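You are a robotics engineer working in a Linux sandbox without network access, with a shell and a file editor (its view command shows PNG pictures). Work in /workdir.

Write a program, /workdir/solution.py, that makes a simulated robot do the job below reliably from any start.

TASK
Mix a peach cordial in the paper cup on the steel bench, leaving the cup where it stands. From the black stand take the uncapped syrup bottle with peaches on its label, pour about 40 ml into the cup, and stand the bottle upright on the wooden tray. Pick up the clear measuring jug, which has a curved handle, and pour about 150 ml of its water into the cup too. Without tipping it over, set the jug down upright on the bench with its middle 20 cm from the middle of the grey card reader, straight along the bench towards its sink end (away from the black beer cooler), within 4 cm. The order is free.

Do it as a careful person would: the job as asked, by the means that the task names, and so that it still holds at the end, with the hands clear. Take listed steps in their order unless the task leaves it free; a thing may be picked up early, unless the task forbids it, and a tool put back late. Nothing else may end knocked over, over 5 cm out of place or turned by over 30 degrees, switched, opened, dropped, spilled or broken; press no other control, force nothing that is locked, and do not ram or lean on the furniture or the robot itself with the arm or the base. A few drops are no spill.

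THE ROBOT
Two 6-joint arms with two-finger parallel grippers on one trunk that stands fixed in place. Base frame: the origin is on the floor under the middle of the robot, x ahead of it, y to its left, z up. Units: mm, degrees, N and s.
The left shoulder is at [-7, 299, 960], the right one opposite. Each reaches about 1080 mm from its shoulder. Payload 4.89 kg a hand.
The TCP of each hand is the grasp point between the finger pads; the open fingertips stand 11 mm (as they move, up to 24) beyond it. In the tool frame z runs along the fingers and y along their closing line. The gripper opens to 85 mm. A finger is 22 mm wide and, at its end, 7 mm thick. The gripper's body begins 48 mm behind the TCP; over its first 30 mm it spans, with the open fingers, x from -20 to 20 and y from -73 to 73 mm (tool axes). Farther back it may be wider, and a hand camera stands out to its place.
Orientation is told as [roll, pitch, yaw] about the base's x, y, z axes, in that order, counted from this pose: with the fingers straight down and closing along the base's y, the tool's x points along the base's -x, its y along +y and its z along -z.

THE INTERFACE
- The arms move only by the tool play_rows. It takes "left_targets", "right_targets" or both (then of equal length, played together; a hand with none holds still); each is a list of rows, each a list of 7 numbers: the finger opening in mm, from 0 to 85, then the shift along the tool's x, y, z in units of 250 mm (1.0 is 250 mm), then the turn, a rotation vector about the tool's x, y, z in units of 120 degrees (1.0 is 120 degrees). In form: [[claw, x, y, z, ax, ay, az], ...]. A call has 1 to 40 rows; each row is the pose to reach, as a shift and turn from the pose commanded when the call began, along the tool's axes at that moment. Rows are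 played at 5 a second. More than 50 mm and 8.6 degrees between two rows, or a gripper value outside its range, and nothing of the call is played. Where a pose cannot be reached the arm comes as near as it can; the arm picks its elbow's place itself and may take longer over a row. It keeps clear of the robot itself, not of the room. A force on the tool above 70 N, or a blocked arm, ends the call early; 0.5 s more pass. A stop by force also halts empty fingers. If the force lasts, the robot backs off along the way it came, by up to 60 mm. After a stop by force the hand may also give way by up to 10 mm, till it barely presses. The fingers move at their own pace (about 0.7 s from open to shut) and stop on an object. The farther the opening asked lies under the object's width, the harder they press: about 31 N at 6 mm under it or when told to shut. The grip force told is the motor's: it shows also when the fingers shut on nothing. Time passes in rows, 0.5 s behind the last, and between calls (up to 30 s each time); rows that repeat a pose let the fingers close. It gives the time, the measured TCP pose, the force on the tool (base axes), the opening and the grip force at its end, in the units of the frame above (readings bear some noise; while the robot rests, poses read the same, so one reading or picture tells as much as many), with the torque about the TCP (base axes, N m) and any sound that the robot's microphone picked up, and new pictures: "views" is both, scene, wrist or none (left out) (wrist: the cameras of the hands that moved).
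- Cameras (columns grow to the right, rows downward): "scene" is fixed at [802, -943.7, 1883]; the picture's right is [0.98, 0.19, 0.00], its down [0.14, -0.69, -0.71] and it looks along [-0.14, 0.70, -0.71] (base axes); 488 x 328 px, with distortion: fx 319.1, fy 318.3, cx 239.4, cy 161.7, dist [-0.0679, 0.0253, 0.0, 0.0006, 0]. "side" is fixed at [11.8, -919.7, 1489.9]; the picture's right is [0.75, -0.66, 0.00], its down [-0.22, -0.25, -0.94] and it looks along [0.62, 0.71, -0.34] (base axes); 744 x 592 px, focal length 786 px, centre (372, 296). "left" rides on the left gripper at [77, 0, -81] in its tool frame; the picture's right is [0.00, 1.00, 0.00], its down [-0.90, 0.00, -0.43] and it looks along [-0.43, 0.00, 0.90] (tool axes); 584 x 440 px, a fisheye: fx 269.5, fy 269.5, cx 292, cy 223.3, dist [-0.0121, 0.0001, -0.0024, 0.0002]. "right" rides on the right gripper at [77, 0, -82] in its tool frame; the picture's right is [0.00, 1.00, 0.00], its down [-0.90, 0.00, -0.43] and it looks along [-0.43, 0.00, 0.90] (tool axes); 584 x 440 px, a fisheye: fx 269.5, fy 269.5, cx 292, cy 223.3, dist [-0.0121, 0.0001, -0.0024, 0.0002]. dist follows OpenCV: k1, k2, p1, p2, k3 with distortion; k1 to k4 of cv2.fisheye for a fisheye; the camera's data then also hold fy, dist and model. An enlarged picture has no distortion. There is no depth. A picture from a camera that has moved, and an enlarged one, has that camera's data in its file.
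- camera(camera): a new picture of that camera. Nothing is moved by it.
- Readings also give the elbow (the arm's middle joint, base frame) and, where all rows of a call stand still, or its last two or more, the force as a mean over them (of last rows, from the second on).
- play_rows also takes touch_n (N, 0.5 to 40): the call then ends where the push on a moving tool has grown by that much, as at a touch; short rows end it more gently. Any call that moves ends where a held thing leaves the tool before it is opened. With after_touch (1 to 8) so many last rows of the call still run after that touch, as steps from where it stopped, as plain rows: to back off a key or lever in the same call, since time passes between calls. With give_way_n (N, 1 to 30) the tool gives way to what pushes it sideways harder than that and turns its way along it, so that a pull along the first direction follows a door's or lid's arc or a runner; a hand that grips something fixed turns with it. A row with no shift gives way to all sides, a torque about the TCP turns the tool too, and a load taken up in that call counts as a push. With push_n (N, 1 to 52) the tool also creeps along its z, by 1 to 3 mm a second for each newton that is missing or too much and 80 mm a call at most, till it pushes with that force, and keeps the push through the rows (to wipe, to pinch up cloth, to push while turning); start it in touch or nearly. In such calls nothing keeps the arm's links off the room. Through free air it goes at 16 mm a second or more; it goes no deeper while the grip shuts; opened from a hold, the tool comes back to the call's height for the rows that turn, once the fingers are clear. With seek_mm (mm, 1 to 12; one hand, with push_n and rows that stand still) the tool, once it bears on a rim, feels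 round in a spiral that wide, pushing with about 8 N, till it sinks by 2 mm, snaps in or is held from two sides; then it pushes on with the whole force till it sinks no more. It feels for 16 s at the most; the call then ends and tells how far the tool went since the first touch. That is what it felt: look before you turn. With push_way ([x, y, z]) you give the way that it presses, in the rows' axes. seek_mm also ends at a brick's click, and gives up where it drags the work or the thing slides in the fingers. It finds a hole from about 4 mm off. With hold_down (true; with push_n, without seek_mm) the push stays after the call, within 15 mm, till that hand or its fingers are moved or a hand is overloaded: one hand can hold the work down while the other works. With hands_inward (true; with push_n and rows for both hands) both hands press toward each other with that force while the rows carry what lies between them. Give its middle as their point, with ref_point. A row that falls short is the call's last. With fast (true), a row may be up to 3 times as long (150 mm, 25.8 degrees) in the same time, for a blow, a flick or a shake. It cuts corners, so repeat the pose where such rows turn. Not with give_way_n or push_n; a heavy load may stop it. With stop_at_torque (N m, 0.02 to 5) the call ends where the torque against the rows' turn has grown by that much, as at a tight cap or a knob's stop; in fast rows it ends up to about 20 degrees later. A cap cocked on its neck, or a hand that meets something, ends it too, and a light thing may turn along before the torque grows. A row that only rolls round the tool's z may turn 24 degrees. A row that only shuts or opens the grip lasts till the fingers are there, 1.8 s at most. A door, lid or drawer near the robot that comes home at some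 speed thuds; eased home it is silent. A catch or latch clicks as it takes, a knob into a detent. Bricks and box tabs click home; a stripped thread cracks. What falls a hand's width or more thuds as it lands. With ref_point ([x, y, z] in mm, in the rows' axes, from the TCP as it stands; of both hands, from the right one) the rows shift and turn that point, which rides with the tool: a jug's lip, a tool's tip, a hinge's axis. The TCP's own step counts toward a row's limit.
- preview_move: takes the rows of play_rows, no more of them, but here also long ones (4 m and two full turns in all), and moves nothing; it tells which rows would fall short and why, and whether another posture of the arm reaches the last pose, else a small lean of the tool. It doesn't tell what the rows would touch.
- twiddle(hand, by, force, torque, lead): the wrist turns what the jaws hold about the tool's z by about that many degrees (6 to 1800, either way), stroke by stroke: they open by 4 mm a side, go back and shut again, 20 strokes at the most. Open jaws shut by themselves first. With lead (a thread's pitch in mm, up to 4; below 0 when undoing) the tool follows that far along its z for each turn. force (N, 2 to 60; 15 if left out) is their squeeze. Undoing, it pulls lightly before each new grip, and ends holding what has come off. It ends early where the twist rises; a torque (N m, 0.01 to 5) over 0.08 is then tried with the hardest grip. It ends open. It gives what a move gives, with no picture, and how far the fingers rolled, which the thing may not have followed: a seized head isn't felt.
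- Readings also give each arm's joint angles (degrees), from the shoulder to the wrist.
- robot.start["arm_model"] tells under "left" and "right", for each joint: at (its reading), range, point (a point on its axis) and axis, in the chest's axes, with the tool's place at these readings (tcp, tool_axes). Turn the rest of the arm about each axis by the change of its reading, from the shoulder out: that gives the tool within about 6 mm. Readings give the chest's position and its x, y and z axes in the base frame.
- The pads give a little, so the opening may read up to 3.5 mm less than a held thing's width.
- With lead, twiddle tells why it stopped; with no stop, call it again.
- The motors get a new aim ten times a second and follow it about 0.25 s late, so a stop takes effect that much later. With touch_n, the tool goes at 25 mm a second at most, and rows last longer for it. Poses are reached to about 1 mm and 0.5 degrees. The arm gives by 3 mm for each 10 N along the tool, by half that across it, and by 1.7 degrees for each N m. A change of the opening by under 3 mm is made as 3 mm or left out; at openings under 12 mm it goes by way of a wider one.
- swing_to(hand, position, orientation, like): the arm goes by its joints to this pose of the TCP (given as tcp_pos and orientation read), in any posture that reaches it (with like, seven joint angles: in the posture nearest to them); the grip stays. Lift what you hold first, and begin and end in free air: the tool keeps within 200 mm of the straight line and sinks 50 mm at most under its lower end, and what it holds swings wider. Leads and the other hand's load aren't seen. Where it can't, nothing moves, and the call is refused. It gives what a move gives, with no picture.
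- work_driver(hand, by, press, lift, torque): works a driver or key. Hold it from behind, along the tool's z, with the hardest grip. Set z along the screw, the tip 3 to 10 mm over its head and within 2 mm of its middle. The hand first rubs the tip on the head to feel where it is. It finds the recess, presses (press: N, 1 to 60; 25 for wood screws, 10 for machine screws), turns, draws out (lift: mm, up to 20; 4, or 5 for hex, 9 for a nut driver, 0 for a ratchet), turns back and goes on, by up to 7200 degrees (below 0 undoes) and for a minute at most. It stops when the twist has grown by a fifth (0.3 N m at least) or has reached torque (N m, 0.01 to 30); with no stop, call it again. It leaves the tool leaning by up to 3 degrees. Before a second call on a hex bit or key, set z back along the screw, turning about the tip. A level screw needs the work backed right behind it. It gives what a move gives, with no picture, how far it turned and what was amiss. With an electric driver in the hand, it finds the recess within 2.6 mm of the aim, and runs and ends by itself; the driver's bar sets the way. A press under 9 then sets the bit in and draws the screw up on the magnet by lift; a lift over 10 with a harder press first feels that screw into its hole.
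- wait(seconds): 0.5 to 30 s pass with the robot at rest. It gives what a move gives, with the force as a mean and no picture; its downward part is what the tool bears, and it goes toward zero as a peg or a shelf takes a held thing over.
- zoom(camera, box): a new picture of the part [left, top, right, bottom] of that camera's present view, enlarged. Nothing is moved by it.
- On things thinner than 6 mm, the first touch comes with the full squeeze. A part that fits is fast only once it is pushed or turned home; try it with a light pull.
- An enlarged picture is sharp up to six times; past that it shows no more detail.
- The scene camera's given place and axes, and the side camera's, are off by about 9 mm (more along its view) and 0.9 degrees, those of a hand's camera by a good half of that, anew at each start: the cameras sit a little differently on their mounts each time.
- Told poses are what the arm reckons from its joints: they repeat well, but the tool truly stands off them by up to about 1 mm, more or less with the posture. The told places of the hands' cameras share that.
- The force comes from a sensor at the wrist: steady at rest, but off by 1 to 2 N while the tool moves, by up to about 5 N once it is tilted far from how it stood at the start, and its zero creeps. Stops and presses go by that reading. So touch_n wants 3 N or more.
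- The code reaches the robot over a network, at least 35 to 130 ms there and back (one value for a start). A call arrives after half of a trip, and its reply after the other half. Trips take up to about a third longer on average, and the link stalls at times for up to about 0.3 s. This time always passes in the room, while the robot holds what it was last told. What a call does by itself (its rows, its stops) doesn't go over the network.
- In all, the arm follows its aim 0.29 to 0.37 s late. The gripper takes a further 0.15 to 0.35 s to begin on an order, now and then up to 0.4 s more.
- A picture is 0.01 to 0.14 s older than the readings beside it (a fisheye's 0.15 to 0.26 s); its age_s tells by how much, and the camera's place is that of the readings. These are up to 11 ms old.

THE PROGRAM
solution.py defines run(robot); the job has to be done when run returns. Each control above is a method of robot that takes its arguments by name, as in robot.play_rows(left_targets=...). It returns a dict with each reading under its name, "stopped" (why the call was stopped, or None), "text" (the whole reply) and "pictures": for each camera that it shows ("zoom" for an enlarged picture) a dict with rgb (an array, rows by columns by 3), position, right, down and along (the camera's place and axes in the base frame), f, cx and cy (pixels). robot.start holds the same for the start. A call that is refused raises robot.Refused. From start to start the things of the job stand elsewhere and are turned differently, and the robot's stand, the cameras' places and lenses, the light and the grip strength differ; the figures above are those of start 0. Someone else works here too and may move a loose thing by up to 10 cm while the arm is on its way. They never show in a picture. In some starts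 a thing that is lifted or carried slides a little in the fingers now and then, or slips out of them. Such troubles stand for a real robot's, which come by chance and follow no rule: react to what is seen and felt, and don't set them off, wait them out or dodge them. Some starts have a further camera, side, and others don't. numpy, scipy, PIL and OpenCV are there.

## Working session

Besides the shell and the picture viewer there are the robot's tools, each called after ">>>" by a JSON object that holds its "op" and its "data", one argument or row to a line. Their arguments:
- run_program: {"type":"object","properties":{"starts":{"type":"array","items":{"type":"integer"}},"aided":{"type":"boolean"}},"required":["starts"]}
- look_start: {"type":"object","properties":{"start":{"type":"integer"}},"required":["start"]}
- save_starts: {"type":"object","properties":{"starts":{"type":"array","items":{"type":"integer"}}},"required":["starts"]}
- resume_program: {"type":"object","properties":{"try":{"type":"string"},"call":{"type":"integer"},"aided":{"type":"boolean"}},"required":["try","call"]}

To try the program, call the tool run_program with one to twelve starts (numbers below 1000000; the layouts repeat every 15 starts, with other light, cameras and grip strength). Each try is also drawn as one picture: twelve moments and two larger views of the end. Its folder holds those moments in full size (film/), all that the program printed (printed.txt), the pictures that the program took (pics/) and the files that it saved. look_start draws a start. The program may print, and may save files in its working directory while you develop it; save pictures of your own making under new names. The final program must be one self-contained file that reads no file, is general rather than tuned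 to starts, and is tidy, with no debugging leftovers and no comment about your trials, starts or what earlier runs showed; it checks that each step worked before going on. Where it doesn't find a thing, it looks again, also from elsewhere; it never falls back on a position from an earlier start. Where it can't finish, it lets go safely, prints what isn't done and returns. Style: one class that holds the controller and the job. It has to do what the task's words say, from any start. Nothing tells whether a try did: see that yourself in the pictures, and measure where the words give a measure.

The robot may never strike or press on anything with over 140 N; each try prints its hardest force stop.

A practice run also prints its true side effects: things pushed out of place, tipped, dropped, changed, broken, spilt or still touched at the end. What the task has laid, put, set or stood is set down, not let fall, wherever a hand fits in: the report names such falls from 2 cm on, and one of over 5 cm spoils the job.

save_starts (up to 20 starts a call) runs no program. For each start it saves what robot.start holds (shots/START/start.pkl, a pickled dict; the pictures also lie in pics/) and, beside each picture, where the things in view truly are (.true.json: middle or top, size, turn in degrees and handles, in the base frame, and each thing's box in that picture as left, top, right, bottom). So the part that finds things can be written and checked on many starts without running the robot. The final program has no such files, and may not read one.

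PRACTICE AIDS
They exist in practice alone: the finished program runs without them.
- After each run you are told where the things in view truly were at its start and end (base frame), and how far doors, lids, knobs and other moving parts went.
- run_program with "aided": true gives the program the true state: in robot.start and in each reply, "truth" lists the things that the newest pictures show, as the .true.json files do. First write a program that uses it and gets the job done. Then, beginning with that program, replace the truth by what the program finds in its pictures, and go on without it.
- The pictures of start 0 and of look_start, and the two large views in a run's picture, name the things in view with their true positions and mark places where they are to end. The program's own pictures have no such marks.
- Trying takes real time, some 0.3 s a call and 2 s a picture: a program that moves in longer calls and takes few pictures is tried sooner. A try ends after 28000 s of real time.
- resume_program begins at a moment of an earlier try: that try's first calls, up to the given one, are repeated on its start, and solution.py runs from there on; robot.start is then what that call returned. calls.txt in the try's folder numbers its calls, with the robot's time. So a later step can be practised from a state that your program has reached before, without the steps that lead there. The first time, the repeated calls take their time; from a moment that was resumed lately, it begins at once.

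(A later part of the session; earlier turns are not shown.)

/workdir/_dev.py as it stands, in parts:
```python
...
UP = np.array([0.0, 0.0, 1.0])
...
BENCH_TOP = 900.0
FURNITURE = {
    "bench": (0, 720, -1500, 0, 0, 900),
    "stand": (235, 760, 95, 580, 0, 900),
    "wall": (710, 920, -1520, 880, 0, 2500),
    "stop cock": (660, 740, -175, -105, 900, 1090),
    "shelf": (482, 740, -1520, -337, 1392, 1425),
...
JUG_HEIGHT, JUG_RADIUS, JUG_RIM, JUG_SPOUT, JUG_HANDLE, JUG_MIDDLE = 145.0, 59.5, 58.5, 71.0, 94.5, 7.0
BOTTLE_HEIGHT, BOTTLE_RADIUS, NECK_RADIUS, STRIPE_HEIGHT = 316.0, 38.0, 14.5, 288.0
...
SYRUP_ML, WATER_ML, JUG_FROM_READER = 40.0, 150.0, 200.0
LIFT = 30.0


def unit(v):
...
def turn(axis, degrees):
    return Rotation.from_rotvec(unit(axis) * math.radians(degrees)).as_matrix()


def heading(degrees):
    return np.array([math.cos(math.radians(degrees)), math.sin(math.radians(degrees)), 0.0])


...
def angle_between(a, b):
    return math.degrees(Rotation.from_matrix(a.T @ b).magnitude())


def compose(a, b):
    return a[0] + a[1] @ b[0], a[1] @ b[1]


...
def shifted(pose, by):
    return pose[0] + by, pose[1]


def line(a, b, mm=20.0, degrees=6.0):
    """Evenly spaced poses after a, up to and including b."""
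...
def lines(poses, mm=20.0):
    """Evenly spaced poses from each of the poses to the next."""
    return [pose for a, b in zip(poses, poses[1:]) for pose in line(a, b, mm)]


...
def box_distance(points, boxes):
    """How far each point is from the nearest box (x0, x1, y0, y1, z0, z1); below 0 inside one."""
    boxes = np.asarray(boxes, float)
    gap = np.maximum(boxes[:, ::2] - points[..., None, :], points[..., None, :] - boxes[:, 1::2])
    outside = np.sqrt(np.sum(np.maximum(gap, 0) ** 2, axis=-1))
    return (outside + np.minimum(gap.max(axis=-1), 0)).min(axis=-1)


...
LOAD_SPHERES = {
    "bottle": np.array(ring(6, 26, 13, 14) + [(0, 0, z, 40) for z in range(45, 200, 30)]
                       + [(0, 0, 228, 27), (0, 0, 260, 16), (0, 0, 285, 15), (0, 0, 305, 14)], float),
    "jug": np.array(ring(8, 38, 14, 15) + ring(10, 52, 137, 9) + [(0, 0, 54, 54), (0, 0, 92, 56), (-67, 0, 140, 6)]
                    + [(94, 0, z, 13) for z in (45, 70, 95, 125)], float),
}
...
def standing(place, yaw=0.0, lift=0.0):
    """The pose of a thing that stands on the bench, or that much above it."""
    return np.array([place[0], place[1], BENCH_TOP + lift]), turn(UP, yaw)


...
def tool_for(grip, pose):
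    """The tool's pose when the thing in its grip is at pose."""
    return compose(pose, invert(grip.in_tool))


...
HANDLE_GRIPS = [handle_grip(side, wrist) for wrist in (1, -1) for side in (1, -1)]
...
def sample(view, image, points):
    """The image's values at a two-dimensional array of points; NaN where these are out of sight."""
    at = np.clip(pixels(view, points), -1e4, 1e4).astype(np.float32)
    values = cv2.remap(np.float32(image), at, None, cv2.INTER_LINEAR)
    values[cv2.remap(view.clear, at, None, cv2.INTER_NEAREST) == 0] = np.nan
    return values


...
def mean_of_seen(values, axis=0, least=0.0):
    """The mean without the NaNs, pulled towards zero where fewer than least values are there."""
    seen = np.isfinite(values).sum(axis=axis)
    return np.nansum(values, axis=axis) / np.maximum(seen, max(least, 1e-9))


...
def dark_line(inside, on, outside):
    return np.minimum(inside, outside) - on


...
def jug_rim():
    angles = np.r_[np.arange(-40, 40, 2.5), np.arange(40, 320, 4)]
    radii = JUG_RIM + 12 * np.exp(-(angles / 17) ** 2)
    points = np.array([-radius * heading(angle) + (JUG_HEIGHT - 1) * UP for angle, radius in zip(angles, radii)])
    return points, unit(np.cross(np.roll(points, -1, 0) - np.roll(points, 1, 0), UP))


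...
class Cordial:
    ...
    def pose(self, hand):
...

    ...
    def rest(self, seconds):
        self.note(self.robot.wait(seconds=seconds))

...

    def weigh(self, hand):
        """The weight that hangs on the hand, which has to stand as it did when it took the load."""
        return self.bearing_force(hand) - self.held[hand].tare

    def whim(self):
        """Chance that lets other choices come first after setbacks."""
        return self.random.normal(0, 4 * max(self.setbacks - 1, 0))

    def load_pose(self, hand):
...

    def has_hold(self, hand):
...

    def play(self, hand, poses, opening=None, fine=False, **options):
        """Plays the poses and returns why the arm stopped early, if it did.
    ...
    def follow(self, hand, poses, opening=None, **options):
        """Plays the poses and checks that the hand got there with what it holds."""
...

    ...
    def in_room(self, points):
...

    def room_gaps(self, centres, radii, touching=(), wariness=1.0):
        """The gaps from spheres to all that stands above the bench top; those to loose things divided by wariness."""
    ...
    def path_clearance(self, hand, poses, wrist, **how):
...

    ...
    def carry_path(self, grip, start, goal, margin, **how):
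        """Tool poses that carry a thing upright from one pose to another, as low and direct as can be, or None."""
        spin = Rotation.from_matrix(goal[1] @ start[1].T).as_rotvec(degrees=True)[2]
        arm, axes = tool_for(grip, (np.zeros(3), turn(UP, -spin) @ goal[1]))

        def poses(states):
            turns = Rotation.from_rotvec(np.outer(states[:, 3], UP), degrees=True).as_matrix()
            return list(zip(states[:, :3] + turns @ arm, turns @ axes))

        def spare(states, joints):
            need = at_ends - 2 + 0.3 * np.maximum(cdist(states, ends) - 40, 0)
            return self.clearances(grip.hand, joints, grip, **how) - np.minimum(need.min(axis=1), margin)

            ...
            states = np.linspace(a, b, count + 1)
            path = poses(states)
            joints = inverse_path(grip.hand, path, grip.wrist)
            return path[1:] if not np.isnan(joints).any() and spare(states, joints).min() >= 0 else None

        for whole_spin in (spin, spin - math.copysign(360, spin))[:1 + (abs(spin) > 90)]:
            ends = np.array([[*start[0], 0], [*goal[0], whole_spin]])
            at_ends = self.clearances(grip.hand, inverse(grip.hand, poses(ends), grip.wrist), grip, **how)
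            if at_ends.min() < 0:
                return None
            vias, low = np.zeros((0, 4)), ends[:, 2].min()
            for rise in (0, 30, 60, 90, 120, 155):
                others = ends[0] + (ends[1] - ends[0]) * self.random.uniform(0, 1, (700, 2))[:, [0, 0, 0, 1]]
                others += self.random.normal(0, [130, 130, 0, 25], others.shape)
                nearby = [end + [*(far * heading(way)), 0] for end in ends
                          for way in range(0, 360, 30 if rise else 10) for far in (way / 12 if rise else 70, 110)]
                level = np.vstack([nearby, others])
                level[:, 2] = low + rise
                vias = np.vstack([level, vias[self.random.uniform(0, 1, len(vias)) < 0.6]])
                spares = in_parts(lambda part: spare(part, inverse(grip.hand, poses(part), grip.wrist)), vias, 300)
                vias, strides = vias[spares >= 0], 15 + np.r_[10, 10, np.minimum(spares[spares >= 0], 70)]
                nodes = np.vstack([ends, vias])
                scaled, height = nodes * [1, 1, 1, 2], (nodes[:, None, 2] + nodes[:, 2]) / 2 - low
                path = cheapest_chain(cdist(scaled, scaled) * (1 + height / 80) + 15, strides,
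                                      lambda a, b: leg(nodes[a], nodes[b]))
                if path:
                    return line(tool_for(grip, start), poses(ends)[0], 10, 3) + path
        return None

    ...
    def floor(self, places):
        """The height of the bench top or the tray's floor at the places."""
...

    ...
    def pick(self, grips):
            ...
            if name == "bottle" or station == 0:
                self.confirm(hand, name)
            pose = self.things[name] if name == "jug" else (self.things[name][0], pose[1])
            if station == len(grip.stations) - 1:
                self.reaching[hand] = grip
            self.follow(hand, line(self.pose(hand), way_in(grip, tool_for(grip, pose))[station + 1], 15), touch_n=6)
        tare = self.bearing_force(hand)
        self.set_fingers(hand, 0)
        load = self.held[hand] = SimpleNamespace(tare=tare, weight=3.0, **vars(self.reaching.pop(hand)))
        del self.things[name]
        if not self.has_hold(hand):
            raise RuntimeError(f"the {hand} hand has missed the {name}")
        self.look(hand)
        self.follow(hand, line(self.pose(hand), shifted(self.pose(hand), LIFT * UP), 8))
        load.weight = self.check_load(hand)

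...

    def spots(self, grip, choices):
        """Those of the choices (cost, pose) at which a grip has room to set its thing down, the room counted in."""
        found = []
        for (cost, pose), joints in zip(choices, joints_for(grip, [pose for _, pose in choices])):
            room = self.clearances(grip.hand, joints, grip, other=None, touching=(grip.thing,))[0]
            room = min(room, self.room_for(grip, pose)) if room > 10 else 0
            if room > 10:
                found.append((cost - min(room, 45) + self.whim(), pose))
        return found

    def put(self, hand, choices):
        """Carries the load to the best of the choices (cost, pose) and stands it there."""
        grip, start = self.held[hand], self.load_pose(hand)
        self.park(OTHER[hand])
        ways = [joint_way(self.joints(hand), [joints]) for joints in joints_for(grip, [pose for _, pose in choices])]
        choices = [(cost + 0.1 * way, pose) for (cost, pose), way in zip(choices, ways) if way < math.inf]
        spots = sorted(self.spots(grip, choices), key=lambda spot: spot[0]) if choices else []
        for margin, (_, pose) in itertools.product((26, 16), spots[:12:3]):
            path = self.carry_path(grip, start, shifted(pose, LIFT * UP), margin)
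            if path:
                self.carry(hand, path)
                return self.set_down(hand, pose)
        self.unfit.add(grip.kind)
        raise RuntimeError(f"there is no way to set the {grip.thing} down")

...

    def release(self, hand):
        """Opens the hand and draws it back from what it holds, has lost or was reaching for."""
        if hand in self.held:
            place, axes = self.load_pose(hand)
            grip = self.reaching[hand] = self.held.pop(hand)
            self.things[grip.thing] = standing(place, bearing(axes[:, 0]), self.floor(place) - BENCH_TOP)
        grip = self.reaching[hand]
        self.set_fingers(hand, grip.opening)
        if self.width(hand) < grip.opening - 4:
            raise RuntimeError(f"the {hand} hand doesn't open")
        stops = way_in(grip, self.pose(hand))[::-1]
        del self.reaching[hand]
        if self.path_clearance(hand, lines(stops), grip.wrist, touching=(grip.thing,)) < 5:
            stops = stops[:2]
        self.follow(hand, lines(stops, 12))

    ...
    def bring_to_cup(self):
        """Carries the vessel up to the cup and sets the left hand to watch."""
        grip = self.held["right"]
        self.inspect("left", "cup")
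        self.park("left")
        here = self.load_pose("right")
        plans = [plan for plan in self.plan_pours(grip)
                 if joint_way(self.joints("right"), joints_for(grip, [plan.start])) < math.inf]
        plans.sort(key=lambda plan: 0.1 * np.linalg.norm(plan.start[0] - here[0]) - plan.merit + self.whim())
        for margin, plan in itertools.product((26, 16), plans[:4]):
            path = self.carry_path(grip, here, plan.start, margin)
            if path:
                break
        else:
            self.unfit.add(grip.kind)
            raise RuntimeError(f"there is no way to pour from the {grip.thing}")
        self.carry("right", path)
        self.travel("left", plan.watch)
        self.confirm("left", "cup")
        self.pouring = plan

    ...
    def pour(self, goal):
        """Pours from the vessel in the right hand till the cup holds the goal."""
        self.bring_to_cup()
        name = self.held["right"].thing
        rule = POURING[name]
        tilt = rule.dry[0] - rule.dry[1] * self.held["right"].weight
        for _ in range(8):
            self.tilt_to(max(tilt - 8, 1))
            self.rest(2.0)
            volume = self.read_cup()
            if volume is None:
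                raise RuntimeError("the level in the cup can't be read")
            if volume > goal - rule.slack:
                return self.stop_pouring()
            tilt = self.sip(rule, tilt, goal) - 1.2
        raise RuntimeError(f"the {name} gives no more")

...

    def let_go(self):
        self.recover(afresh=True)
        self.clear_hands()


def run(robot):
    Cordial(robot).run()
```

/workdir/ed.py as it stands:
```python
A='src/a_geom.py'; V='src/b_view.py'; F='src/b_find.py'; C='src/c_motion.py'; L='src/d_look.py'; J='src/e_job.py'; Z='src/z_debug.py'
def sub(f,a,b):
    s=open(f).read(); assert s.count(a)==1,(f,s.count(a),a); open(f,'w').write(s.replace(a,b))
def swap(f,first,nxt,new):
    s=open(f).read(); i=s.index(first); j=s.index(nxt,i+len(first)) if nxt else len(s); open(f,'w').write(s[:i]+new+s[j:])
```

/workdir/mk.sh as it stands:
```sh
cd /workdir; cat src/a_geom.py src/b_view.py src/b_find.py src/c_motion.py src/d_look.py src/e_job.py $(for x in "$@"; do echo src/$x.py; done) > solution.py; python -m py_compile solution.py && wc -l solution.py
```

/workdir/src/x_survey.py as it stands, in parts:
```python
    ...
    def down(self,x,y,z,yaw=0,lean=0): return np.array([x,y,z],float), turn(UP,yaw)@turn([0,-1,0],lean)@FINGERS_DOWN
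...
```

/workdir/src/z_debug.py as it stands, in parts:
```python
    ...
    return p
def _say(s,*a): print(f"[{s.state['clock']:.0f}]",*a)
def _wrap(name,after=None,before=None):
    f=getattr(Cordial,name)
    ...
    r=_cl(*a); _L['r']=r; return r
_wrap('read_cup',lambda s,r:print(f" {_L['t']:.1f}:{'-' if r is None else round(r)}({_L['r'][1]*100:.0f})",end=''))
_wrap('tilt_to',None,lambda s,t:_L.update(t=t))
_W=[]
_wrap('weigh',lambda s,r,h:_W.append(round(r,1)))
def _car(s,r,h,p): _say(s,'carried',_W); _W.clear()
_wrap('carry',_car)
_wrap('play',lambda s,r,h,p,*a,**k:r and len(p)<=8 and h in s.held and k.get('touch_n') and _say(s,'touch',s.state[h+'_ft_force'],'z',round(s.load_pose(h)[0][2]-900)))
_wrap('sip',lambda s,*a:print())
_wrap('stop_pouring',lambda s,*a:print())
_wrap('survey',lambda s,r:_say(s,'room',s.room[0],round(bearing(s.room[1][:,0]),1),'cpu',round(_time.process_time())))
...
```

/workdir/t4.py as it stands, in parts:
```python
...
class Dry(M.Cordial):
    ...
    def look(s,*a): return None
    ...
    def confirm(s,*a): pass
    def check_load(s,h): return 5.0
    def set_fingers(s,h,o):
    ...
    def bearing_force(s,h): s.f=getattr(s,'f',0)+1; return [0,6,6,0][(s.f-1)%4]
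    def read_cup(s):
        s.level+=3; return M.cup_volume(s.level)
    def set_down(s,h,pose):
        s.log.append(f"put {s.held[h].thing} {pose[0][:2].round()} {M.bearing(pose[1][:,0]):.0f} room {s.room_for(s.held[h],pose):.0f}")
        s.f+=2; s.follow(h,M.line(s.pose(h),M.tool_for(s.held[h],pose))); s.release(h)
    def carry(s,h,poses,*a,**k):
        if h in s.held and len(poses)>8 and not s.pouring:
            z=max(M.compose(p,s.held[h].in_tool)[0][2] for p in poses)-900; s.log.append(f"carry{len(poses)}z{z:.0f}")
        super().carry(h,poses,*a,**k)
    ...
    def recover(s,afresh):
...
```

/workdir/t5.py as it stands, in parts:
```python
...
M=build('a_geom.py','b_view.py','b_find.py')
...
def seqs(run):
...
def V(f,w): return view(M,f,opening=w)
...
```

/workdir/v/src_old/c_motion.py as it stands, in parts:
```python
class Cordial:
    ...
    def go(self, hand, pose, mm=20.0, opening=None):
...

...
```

```bash
cd /workdir && python - <<'E'
from ed import *
sub(A,'LIFT = 30.0\n','LIFT = 30.0\nSLIDES = np.arange(0.0, 45.0)\n')
open(F,'a').write('''

def bottle_slides(first, now):
    """A score for each of the slides, from the print on the label's far side in two sightings (view, pose)."""
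    wall = (BOTTLE_RADIUS * np.array([heading(angle) for angle in np.arange(-80, 80, 0.75)])[:, None]
            + np.arange(178, 70, -0.5)[:, None] * UP)
    prints = []
    for view, (place, axes) in (first, now):
        detail = cv2.GaussianBlur(view.light, (0, 0), 1.0) - cv2.GaussianBlur(view.light, (0, 0), 4.0)
        prints.append(np.nan_to_num(sample(view, np.tanh(detail / 0.06), place + wall @ axes.T)))
    scores = cv2.matchTemplate(prints[1], prints[0][20:-20, :1 - 2 * len(SLIDES)], cv2.TM_CCORR_NORMED)
    return scores.max(axis=0).reshape(-1, 2).max(axis=1)


def jug_slides(first, now):
    """A score for each of the slides, from the rim in two sightings (view, pose); the jug may sag and turn."""
    points, ways = jug_rim()
    held_at, drops = np.array([JUG_HANDLE, 0, 80]), np.arange(-20, 20 + len(SLIDES))[:, None, None] * UP
    turns = [turn(UP, yaw) @ turn([0, -1, 0], sag) for yaw in np.arange(-6, 6.1, 1.5) for sag in range(-1, 7)]
    strips = [np.vstack([held_at + (points + out * ways - held_at)[::2] @ axes.T - drops for axes in turns])
              for out in (-2.5, 0, 2.5)]
    scores = []
    for view, (place, axes) in (first, now):
        light = cv2.GaussianBlur(view.light, (0, 0), 1.2)
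        votes = np.tanh(dark_line(*(sample(view, light, place + strip @ axes.T) for strip in strips)) / 0.15)
        scores.append(mean_of_seen(np.maximum(votes, -0.2), 1, 12).reshape(len(turns), -1).max(axis=0))
    return scores[1][scores[0][:40].argmax():][:len(SLIDES)]
''')
swap(C,"    def weigh(","    def whim(","")
sub(C,'''            if at_ends.min() < 0:
''','''            if at_ends[0] < -15 or at_ends[1] < 0:
''')
sub(C,"need = at_ends - 2 + 0.3 *","need = at_ends - 50 / margin + 0.3 *")
swap(J,'''        load = self.held[hand] = SimpleNamespace(tare''',"    def spots(",'''        load = self.held[hand] = SimpleNamespace(slide=0.0, weight=0.0, **vars(self.reaching.pop(hand)))
        del self.things[name]
        load.first_sighting = self.look(hand), self.load_pose(hand)
        if not self.has_hold(hand):
            raise RuntimeError(f"the {hand} hand has missed the {name}")
        self.follow(hand, line(self.pose(hand), shifted(self.pose(hand), LIFT * UP), 8))
        load.weight = self.check_load(hand, tare + 1.5) - tare

    def track_slide(self, hand):
        """Returns how far the load has slid down in the fingers since the last look, and allows for that."""
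        load = self.held[hand]
        sighting = self.look(hand), compose(self.load_pose(hand), (load.slide * UP, np.eye(3)))
        scores = {"bottle": bottle_slides, "jug": jug_slides}[load.thing](load.first_sighting, sighting)
        best = np.argmax(scores - 0.004 * np.abs(SLIDES - load.slide))
        slid = SLIDES[best] - load.slide if scores[best] > 0.22 else 0.0
        load.slide += slid
        load.in_tool = compose(load.in_tool, (-slid * UP, np.eye(3)))
        return slid

    def can_stand(self, hand):
        """Whether the load hangs just above a free spot of the bench, the stand or the tray."""
        (place, axes), spheres = self.load_pose(hand), LOAD_SPHERES[self.held[hand].thing]
        foot = standing(place, lift=self.floor(place) - BENCH_TOP)[0]
        under = box_distance(self.in_room(foot - 99 * UP), [FURNITURE["bench"], FURNITURE["stand"]])
        free = self.room_gaps(foot + spheres[:, :3] @ axes.T, spheres[:, 3]).min() > -8
        return free and under < -40 and place[2] - foot[2] < LIFT + 15

    def check_load(self, hand, least_force):
        """Returns the downward force of the upright load. A slide is made up for, a slip ends in a set-down."""
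        load, force = self.held[hand], self.bearing_force(hand)
        if not self.has_hold(hand):
            raise RuntimeError(f"the {hand} hand has lost the {load.thing}")
        slid = self.track_slide(hand)
        if (load.slide > 18 or force < least_force) and self.can_stand(hand):
            self.set_down(hand)
            raise RuntimeError(f"the {load.thing} has slipped in the {hand} hand")
        if slid > 2:
            self.follow(hand, line(self.pose(hand), shifted(self.pose(hand), slid * UP), 8), touch_n=10)
        return force

    def carry(self, hand, path):
        """Takes the load gently through the poses, and checks on it time and again."""
        load, force, alarms = self.held[hand], self.bearing_force(hand), 0
        while path:
            piece = [tool_for(load, pose) for pose in path[:8]]
            if load.slide > 10 and self.path_clearance(hand, piece, load.wrist, grip=load) < 0:
                raise RuntimeError(f"the {load.thing} hangs too low for this way")
            stopped = self.play(hand, lines([self.pose(hand)] + piece, 25), touch_n=4)
            force = self.check_load(hand, force - 2.2)
            alarms += bool(stopped)
            if alarms > 3:
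                raise RuntimeError(f"the {hand} arm {stopped}")
            here = self.load_pose(hand)
            done = np.argmin([np.linalg.norm(p - here[0]) + 4 * angle_between(r, here[1]) for p, r in path[:8]])
            path = path[done:] if stopped else path[8:]

''')
sub(J,'''        for margin, (_, pose) in itertools.product((26, 16), spots[:12:3]):''','''        for margin, (_, pose) in itertools.product(CARRY_MARGINS, spots[:12:3]):''')
sub(J,"itertools.product((26, 16), plans[:4])","itertools.product(CARRY_MARGINS, plans[:4])")
sub(A,"LIFT = 30.0\n","LIFT, CARRY_MARGINS = 30.0, (26, 16, 9)\n")
sub(J,"return self.set_down(hand, pose)","return self.set_down(hand)")
swap(J,"    def set_down(","    def release(",'''    def set_down(self, hand):
        """Lowers the load till its weight is taken off the hand, and lets go."""
        place, hanging = self.load_pose(hand)[0], self.bearing_force(hand)
        lowest = shifted(self.pose(hand), (self.floor(place) - place[2] - self.held[hand].slide - 12) * UP)
        for _ in range(8):
            height = self.pose(hand)[0][2]
            touched = self.play(hand, line(self.pose(hand), lowest, 3), touch_n=4)
            if not touched or hanging - self.bearing_force(hand) > 2 or height - self.pose(hand)[0][2] < 1.5:
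                break
        self.release(hand)

''')
sub(J,'''            self.rest(2.0)
            volume = self.read_cup()''','''            self.rest(2.0)
            self.track_slide("right")
            volume = self.read_cup()''')
sub(J,'''    def let_go(self):
        self.recover(afresh=True)
''','''    def let_go(self):
        for hand in list(self.held):
            if self.setbacks and not self.pouring and self.can_stand(hand):
                self.set_down(hand)
        self.recover(afresh=True)
''')
# carry paths are poses of the thing
sub(C,'''        """Tool poses that carry a thing upright from one pose to another, as low and direct as can be, or None."""''','''        """Poses for carrying a thing upright from one pose to another, as low and direct as can be, or None."""''')
sub(C,"return line(tool_for(grip, start), poses(ends)[0], 10, 3) + path","return [compose(pose, grip.in_tool) for pose in line(tool_for(grip, start), poses(ends)[0], 10, 3) + path]")
sub(Z,"_wrap('weigh',lambda s,r,h:_W.append(round(r,1)))","_wrap('check_load',lambda s,r,h,l:_W.append(f'{r:.1f}/{s.held[h].slide:.0f}'))\n_wrap('track_slide',lambda s,r,h:abs(r)>2 and _say(s,'SLID',s.held[h].thing,s.held[h].slide))")
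sub(Z,"_say(s,'carried',_W)","_say(s,'carried',*_W)")
sub('t4.py',"def check_load(s,h): return 5.0","def check_load(s,h,l): return 5.0\n    def track_slide(s,h): return 0")
sub('t4.py',"def set_down(s,h,pose):\n","def set_down(s,h):\n        pose=s.load_pose(h); pose=(np.array([*pose[0][:2],s.floor(pose[0])]),pose[1])\n")
sub('t4.py',"max(M.compose(p,s.held[h].in_tool)[0][2] for p in poses)","max(p[0][2] for p in poses)")
E
cat > t8.py <<'E'
import sys; sys.argv=['x']
from t5 import *
import time
for s in (2,6,7,13,9):
    print('==',s)
    for q in seqs(f'020_start{s}'):
        name=q['name']; w=10 if name=='jug' else 31 if 'left' in q['hand'] else 75
        _,f,tool=q['items'][0]; v=V(f,w); fn=M.jug_slides if name=='jug' else M.bottle_slides
        g=q['g'] or max(M.HANDLE_GRIPS[:2],key=lambda g:fn(*[(v,M.compose(tool,g.in_tool))]*2).max())
        first=(v,M.compose(tool,g.in_tool)); sl=0; out=[]; t0=time.time()
        for t,f,tl in q['items'][1:]:
            sc=fn(first,(V(f,w),M.compose(tl,g.in_tool))); b=np.argmax(sc-0.004*np.abs(M.SLIDES-sl))
            if sc[b]>0.22: sl=M.SLIDES[b]
            out.append(f'{sl:.0f}({sc[b]*100:.0f})')
        print(name,w,*out,round((time.time()-t0)/len(out),2))
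E
OMP_NUM_THREADS=1 python t8.py;  OMP_NUM_THREADS=1 timeout 200 python t4.py 0 4 9
```

```text
== 2
bottle 31 0(94) 0(73) 0(69) 0(76) 0.04
bottle 75 0(94) 0(84) 3(66) 3(69) 3(62) 4(67) 4(62) 4(50) 4(47) 0.04
jug 10 0(33) 1(47) 1(36) 0(53) 0(37) 1(45) 0(40) 0(38) 3(54) 10(64) 9(58) 0.24
== 6
bottle 31 0(89) 0(39) 0(65) 0(63) 0.04
bottle 75 0(77) 5(55) 6(55) 8(50) 8(47) 8(52) 8(51) 8(55) 8(54) 8(55) 8(49) 8(47) 0.03
jug 10 0(32) 0(36) 0(30) 0(27) 1(33) 3(25) 2(49) 0.25
jug 10 0(48) 0(49) 0.25
== 7
bottle 31 0(86) 0(33) 0(76) 5(61) 5(61) 0.04
bottle 75 23(46) 29(40) 0.04
bottle 75 0(78) 0(55) 0(55) 0(44) 0(54) 0(49) 0(46) 0(31) 0(30) 0(32) 0.04
jug 10 1(45) 0(39) 6(38) 4(45) 5(35) 7(42) 8(40) 6(39) 6(32) 6(38) 6(42) 0.24
== 13
bottle 31 0(90) 0(36) 0(42) 1(35) 9(27) 9(57) 9(70) 9(71) 0.04
bottle 75 0(92) 0(70) 0(61) 0(54) 0(51) 6(46) 6(58) 10(49) 10(51) 10(53) 10(42) 12(36) 12(39) 0.04
jug 10 0(54) 4(59) 4(59) 0.27
jug 10 0(21) 0(28) 0(27) 0(28) 0.26
jug 10 0(50) 4(48) 4(50) 1(38) 2(27) 8(31) 8(49) 8(44) 8(55) 8(56) 0.25
== 9
bottle 31 0(94) 0(83) 0(73) 0(66) 0(62) 0(42) 0(59) 0.03
bottle 75 0(54) 0(38) 0(37) 0(37) 0(43) 0(46) 0(43) 0(43) 0(46) 0(49) 0(40) 0.03
jug 10 0(31) 0(30) 0(31) 0(30) 0(31) 1(23) 0(29) 0(24) 1(31) 1(15) 1(19) 0(33) 1(28) 0.25
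== 4
Done: 41 ml of syrup and 168 ml of water.
    854 rows 21 s carry25z30 | put bottle [500. 160.] -0 room 83 | way 350,90 | carry60z90 | put bottle [ 960. -475.] 20 room 47 | carry10z30 | put jug [ 680. -335.] 60 room 47 | carry45z30 | way 300,180 | carry50z30 | put jug [ 946. -177.] 60 room 19
== 9
Done: 41 ml of syrup and 168 ml of water.
    781 rows 20 s carry47z30 | put bottle [500.  25.] -20 room 96 | carry12z30 | way 10,90 | carry62z90 | put bottle [ 934. -456.] 30 room 52 | carry56z60 | way 180,180 | carry46z90 | put jug [ 734. -145.] -60 room 19
```

```bash
cd /workdir && python - <<'E'
from ed import *
sub(Z,'''def _say(s,*a): print(f"[{s.state['clock']:.0f}]",*a)
''','''_F=open('log.txt','w',buffering=1); _print=print
def print(*a,**k): _print(*a,**k); _print(*a,file=_F,**k)
def _say(s,*a):
    loud=a[0] in('STOP','SOUND') or (a[0]=='MOVED' and np.linalg.norm(a[2]-a[4])>8) or (a[0]=='IN HAND' and abs(a[2][2])>16) or (a[0]=='see' and a[-1] and float(a[2])<0.15)
    _print(f"[{s.state['clock']:.0f}]",*a,file=_F)
    if loud: _print(f"[{s.state['clock']:.0f}]",*a)
''')
sub(Z,'''print(f" {_L['t']:.1f}:{'-' if r is None else round(r)}({_L['r'][1]*100:.0f})",end=''))''','''_print(f" {_L['t']:.1f}:{'-' if r is None else round(r)}({_L['r'][1]*100:.0f})",end='',file=_F))''')
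sub(Z,"_wrap('sip',lambda s,*a:print())","_wrap('sip',lambda s,*a:_print(file=_F))")
sub(Z,"_wrap('stop_pouring',lambda s,*a:print())","_wrap('stop_pouring',lambda s,*a:_print(file=_F))")
E
sh mk.sh z_debug
```

```text
1804 solution.py
```

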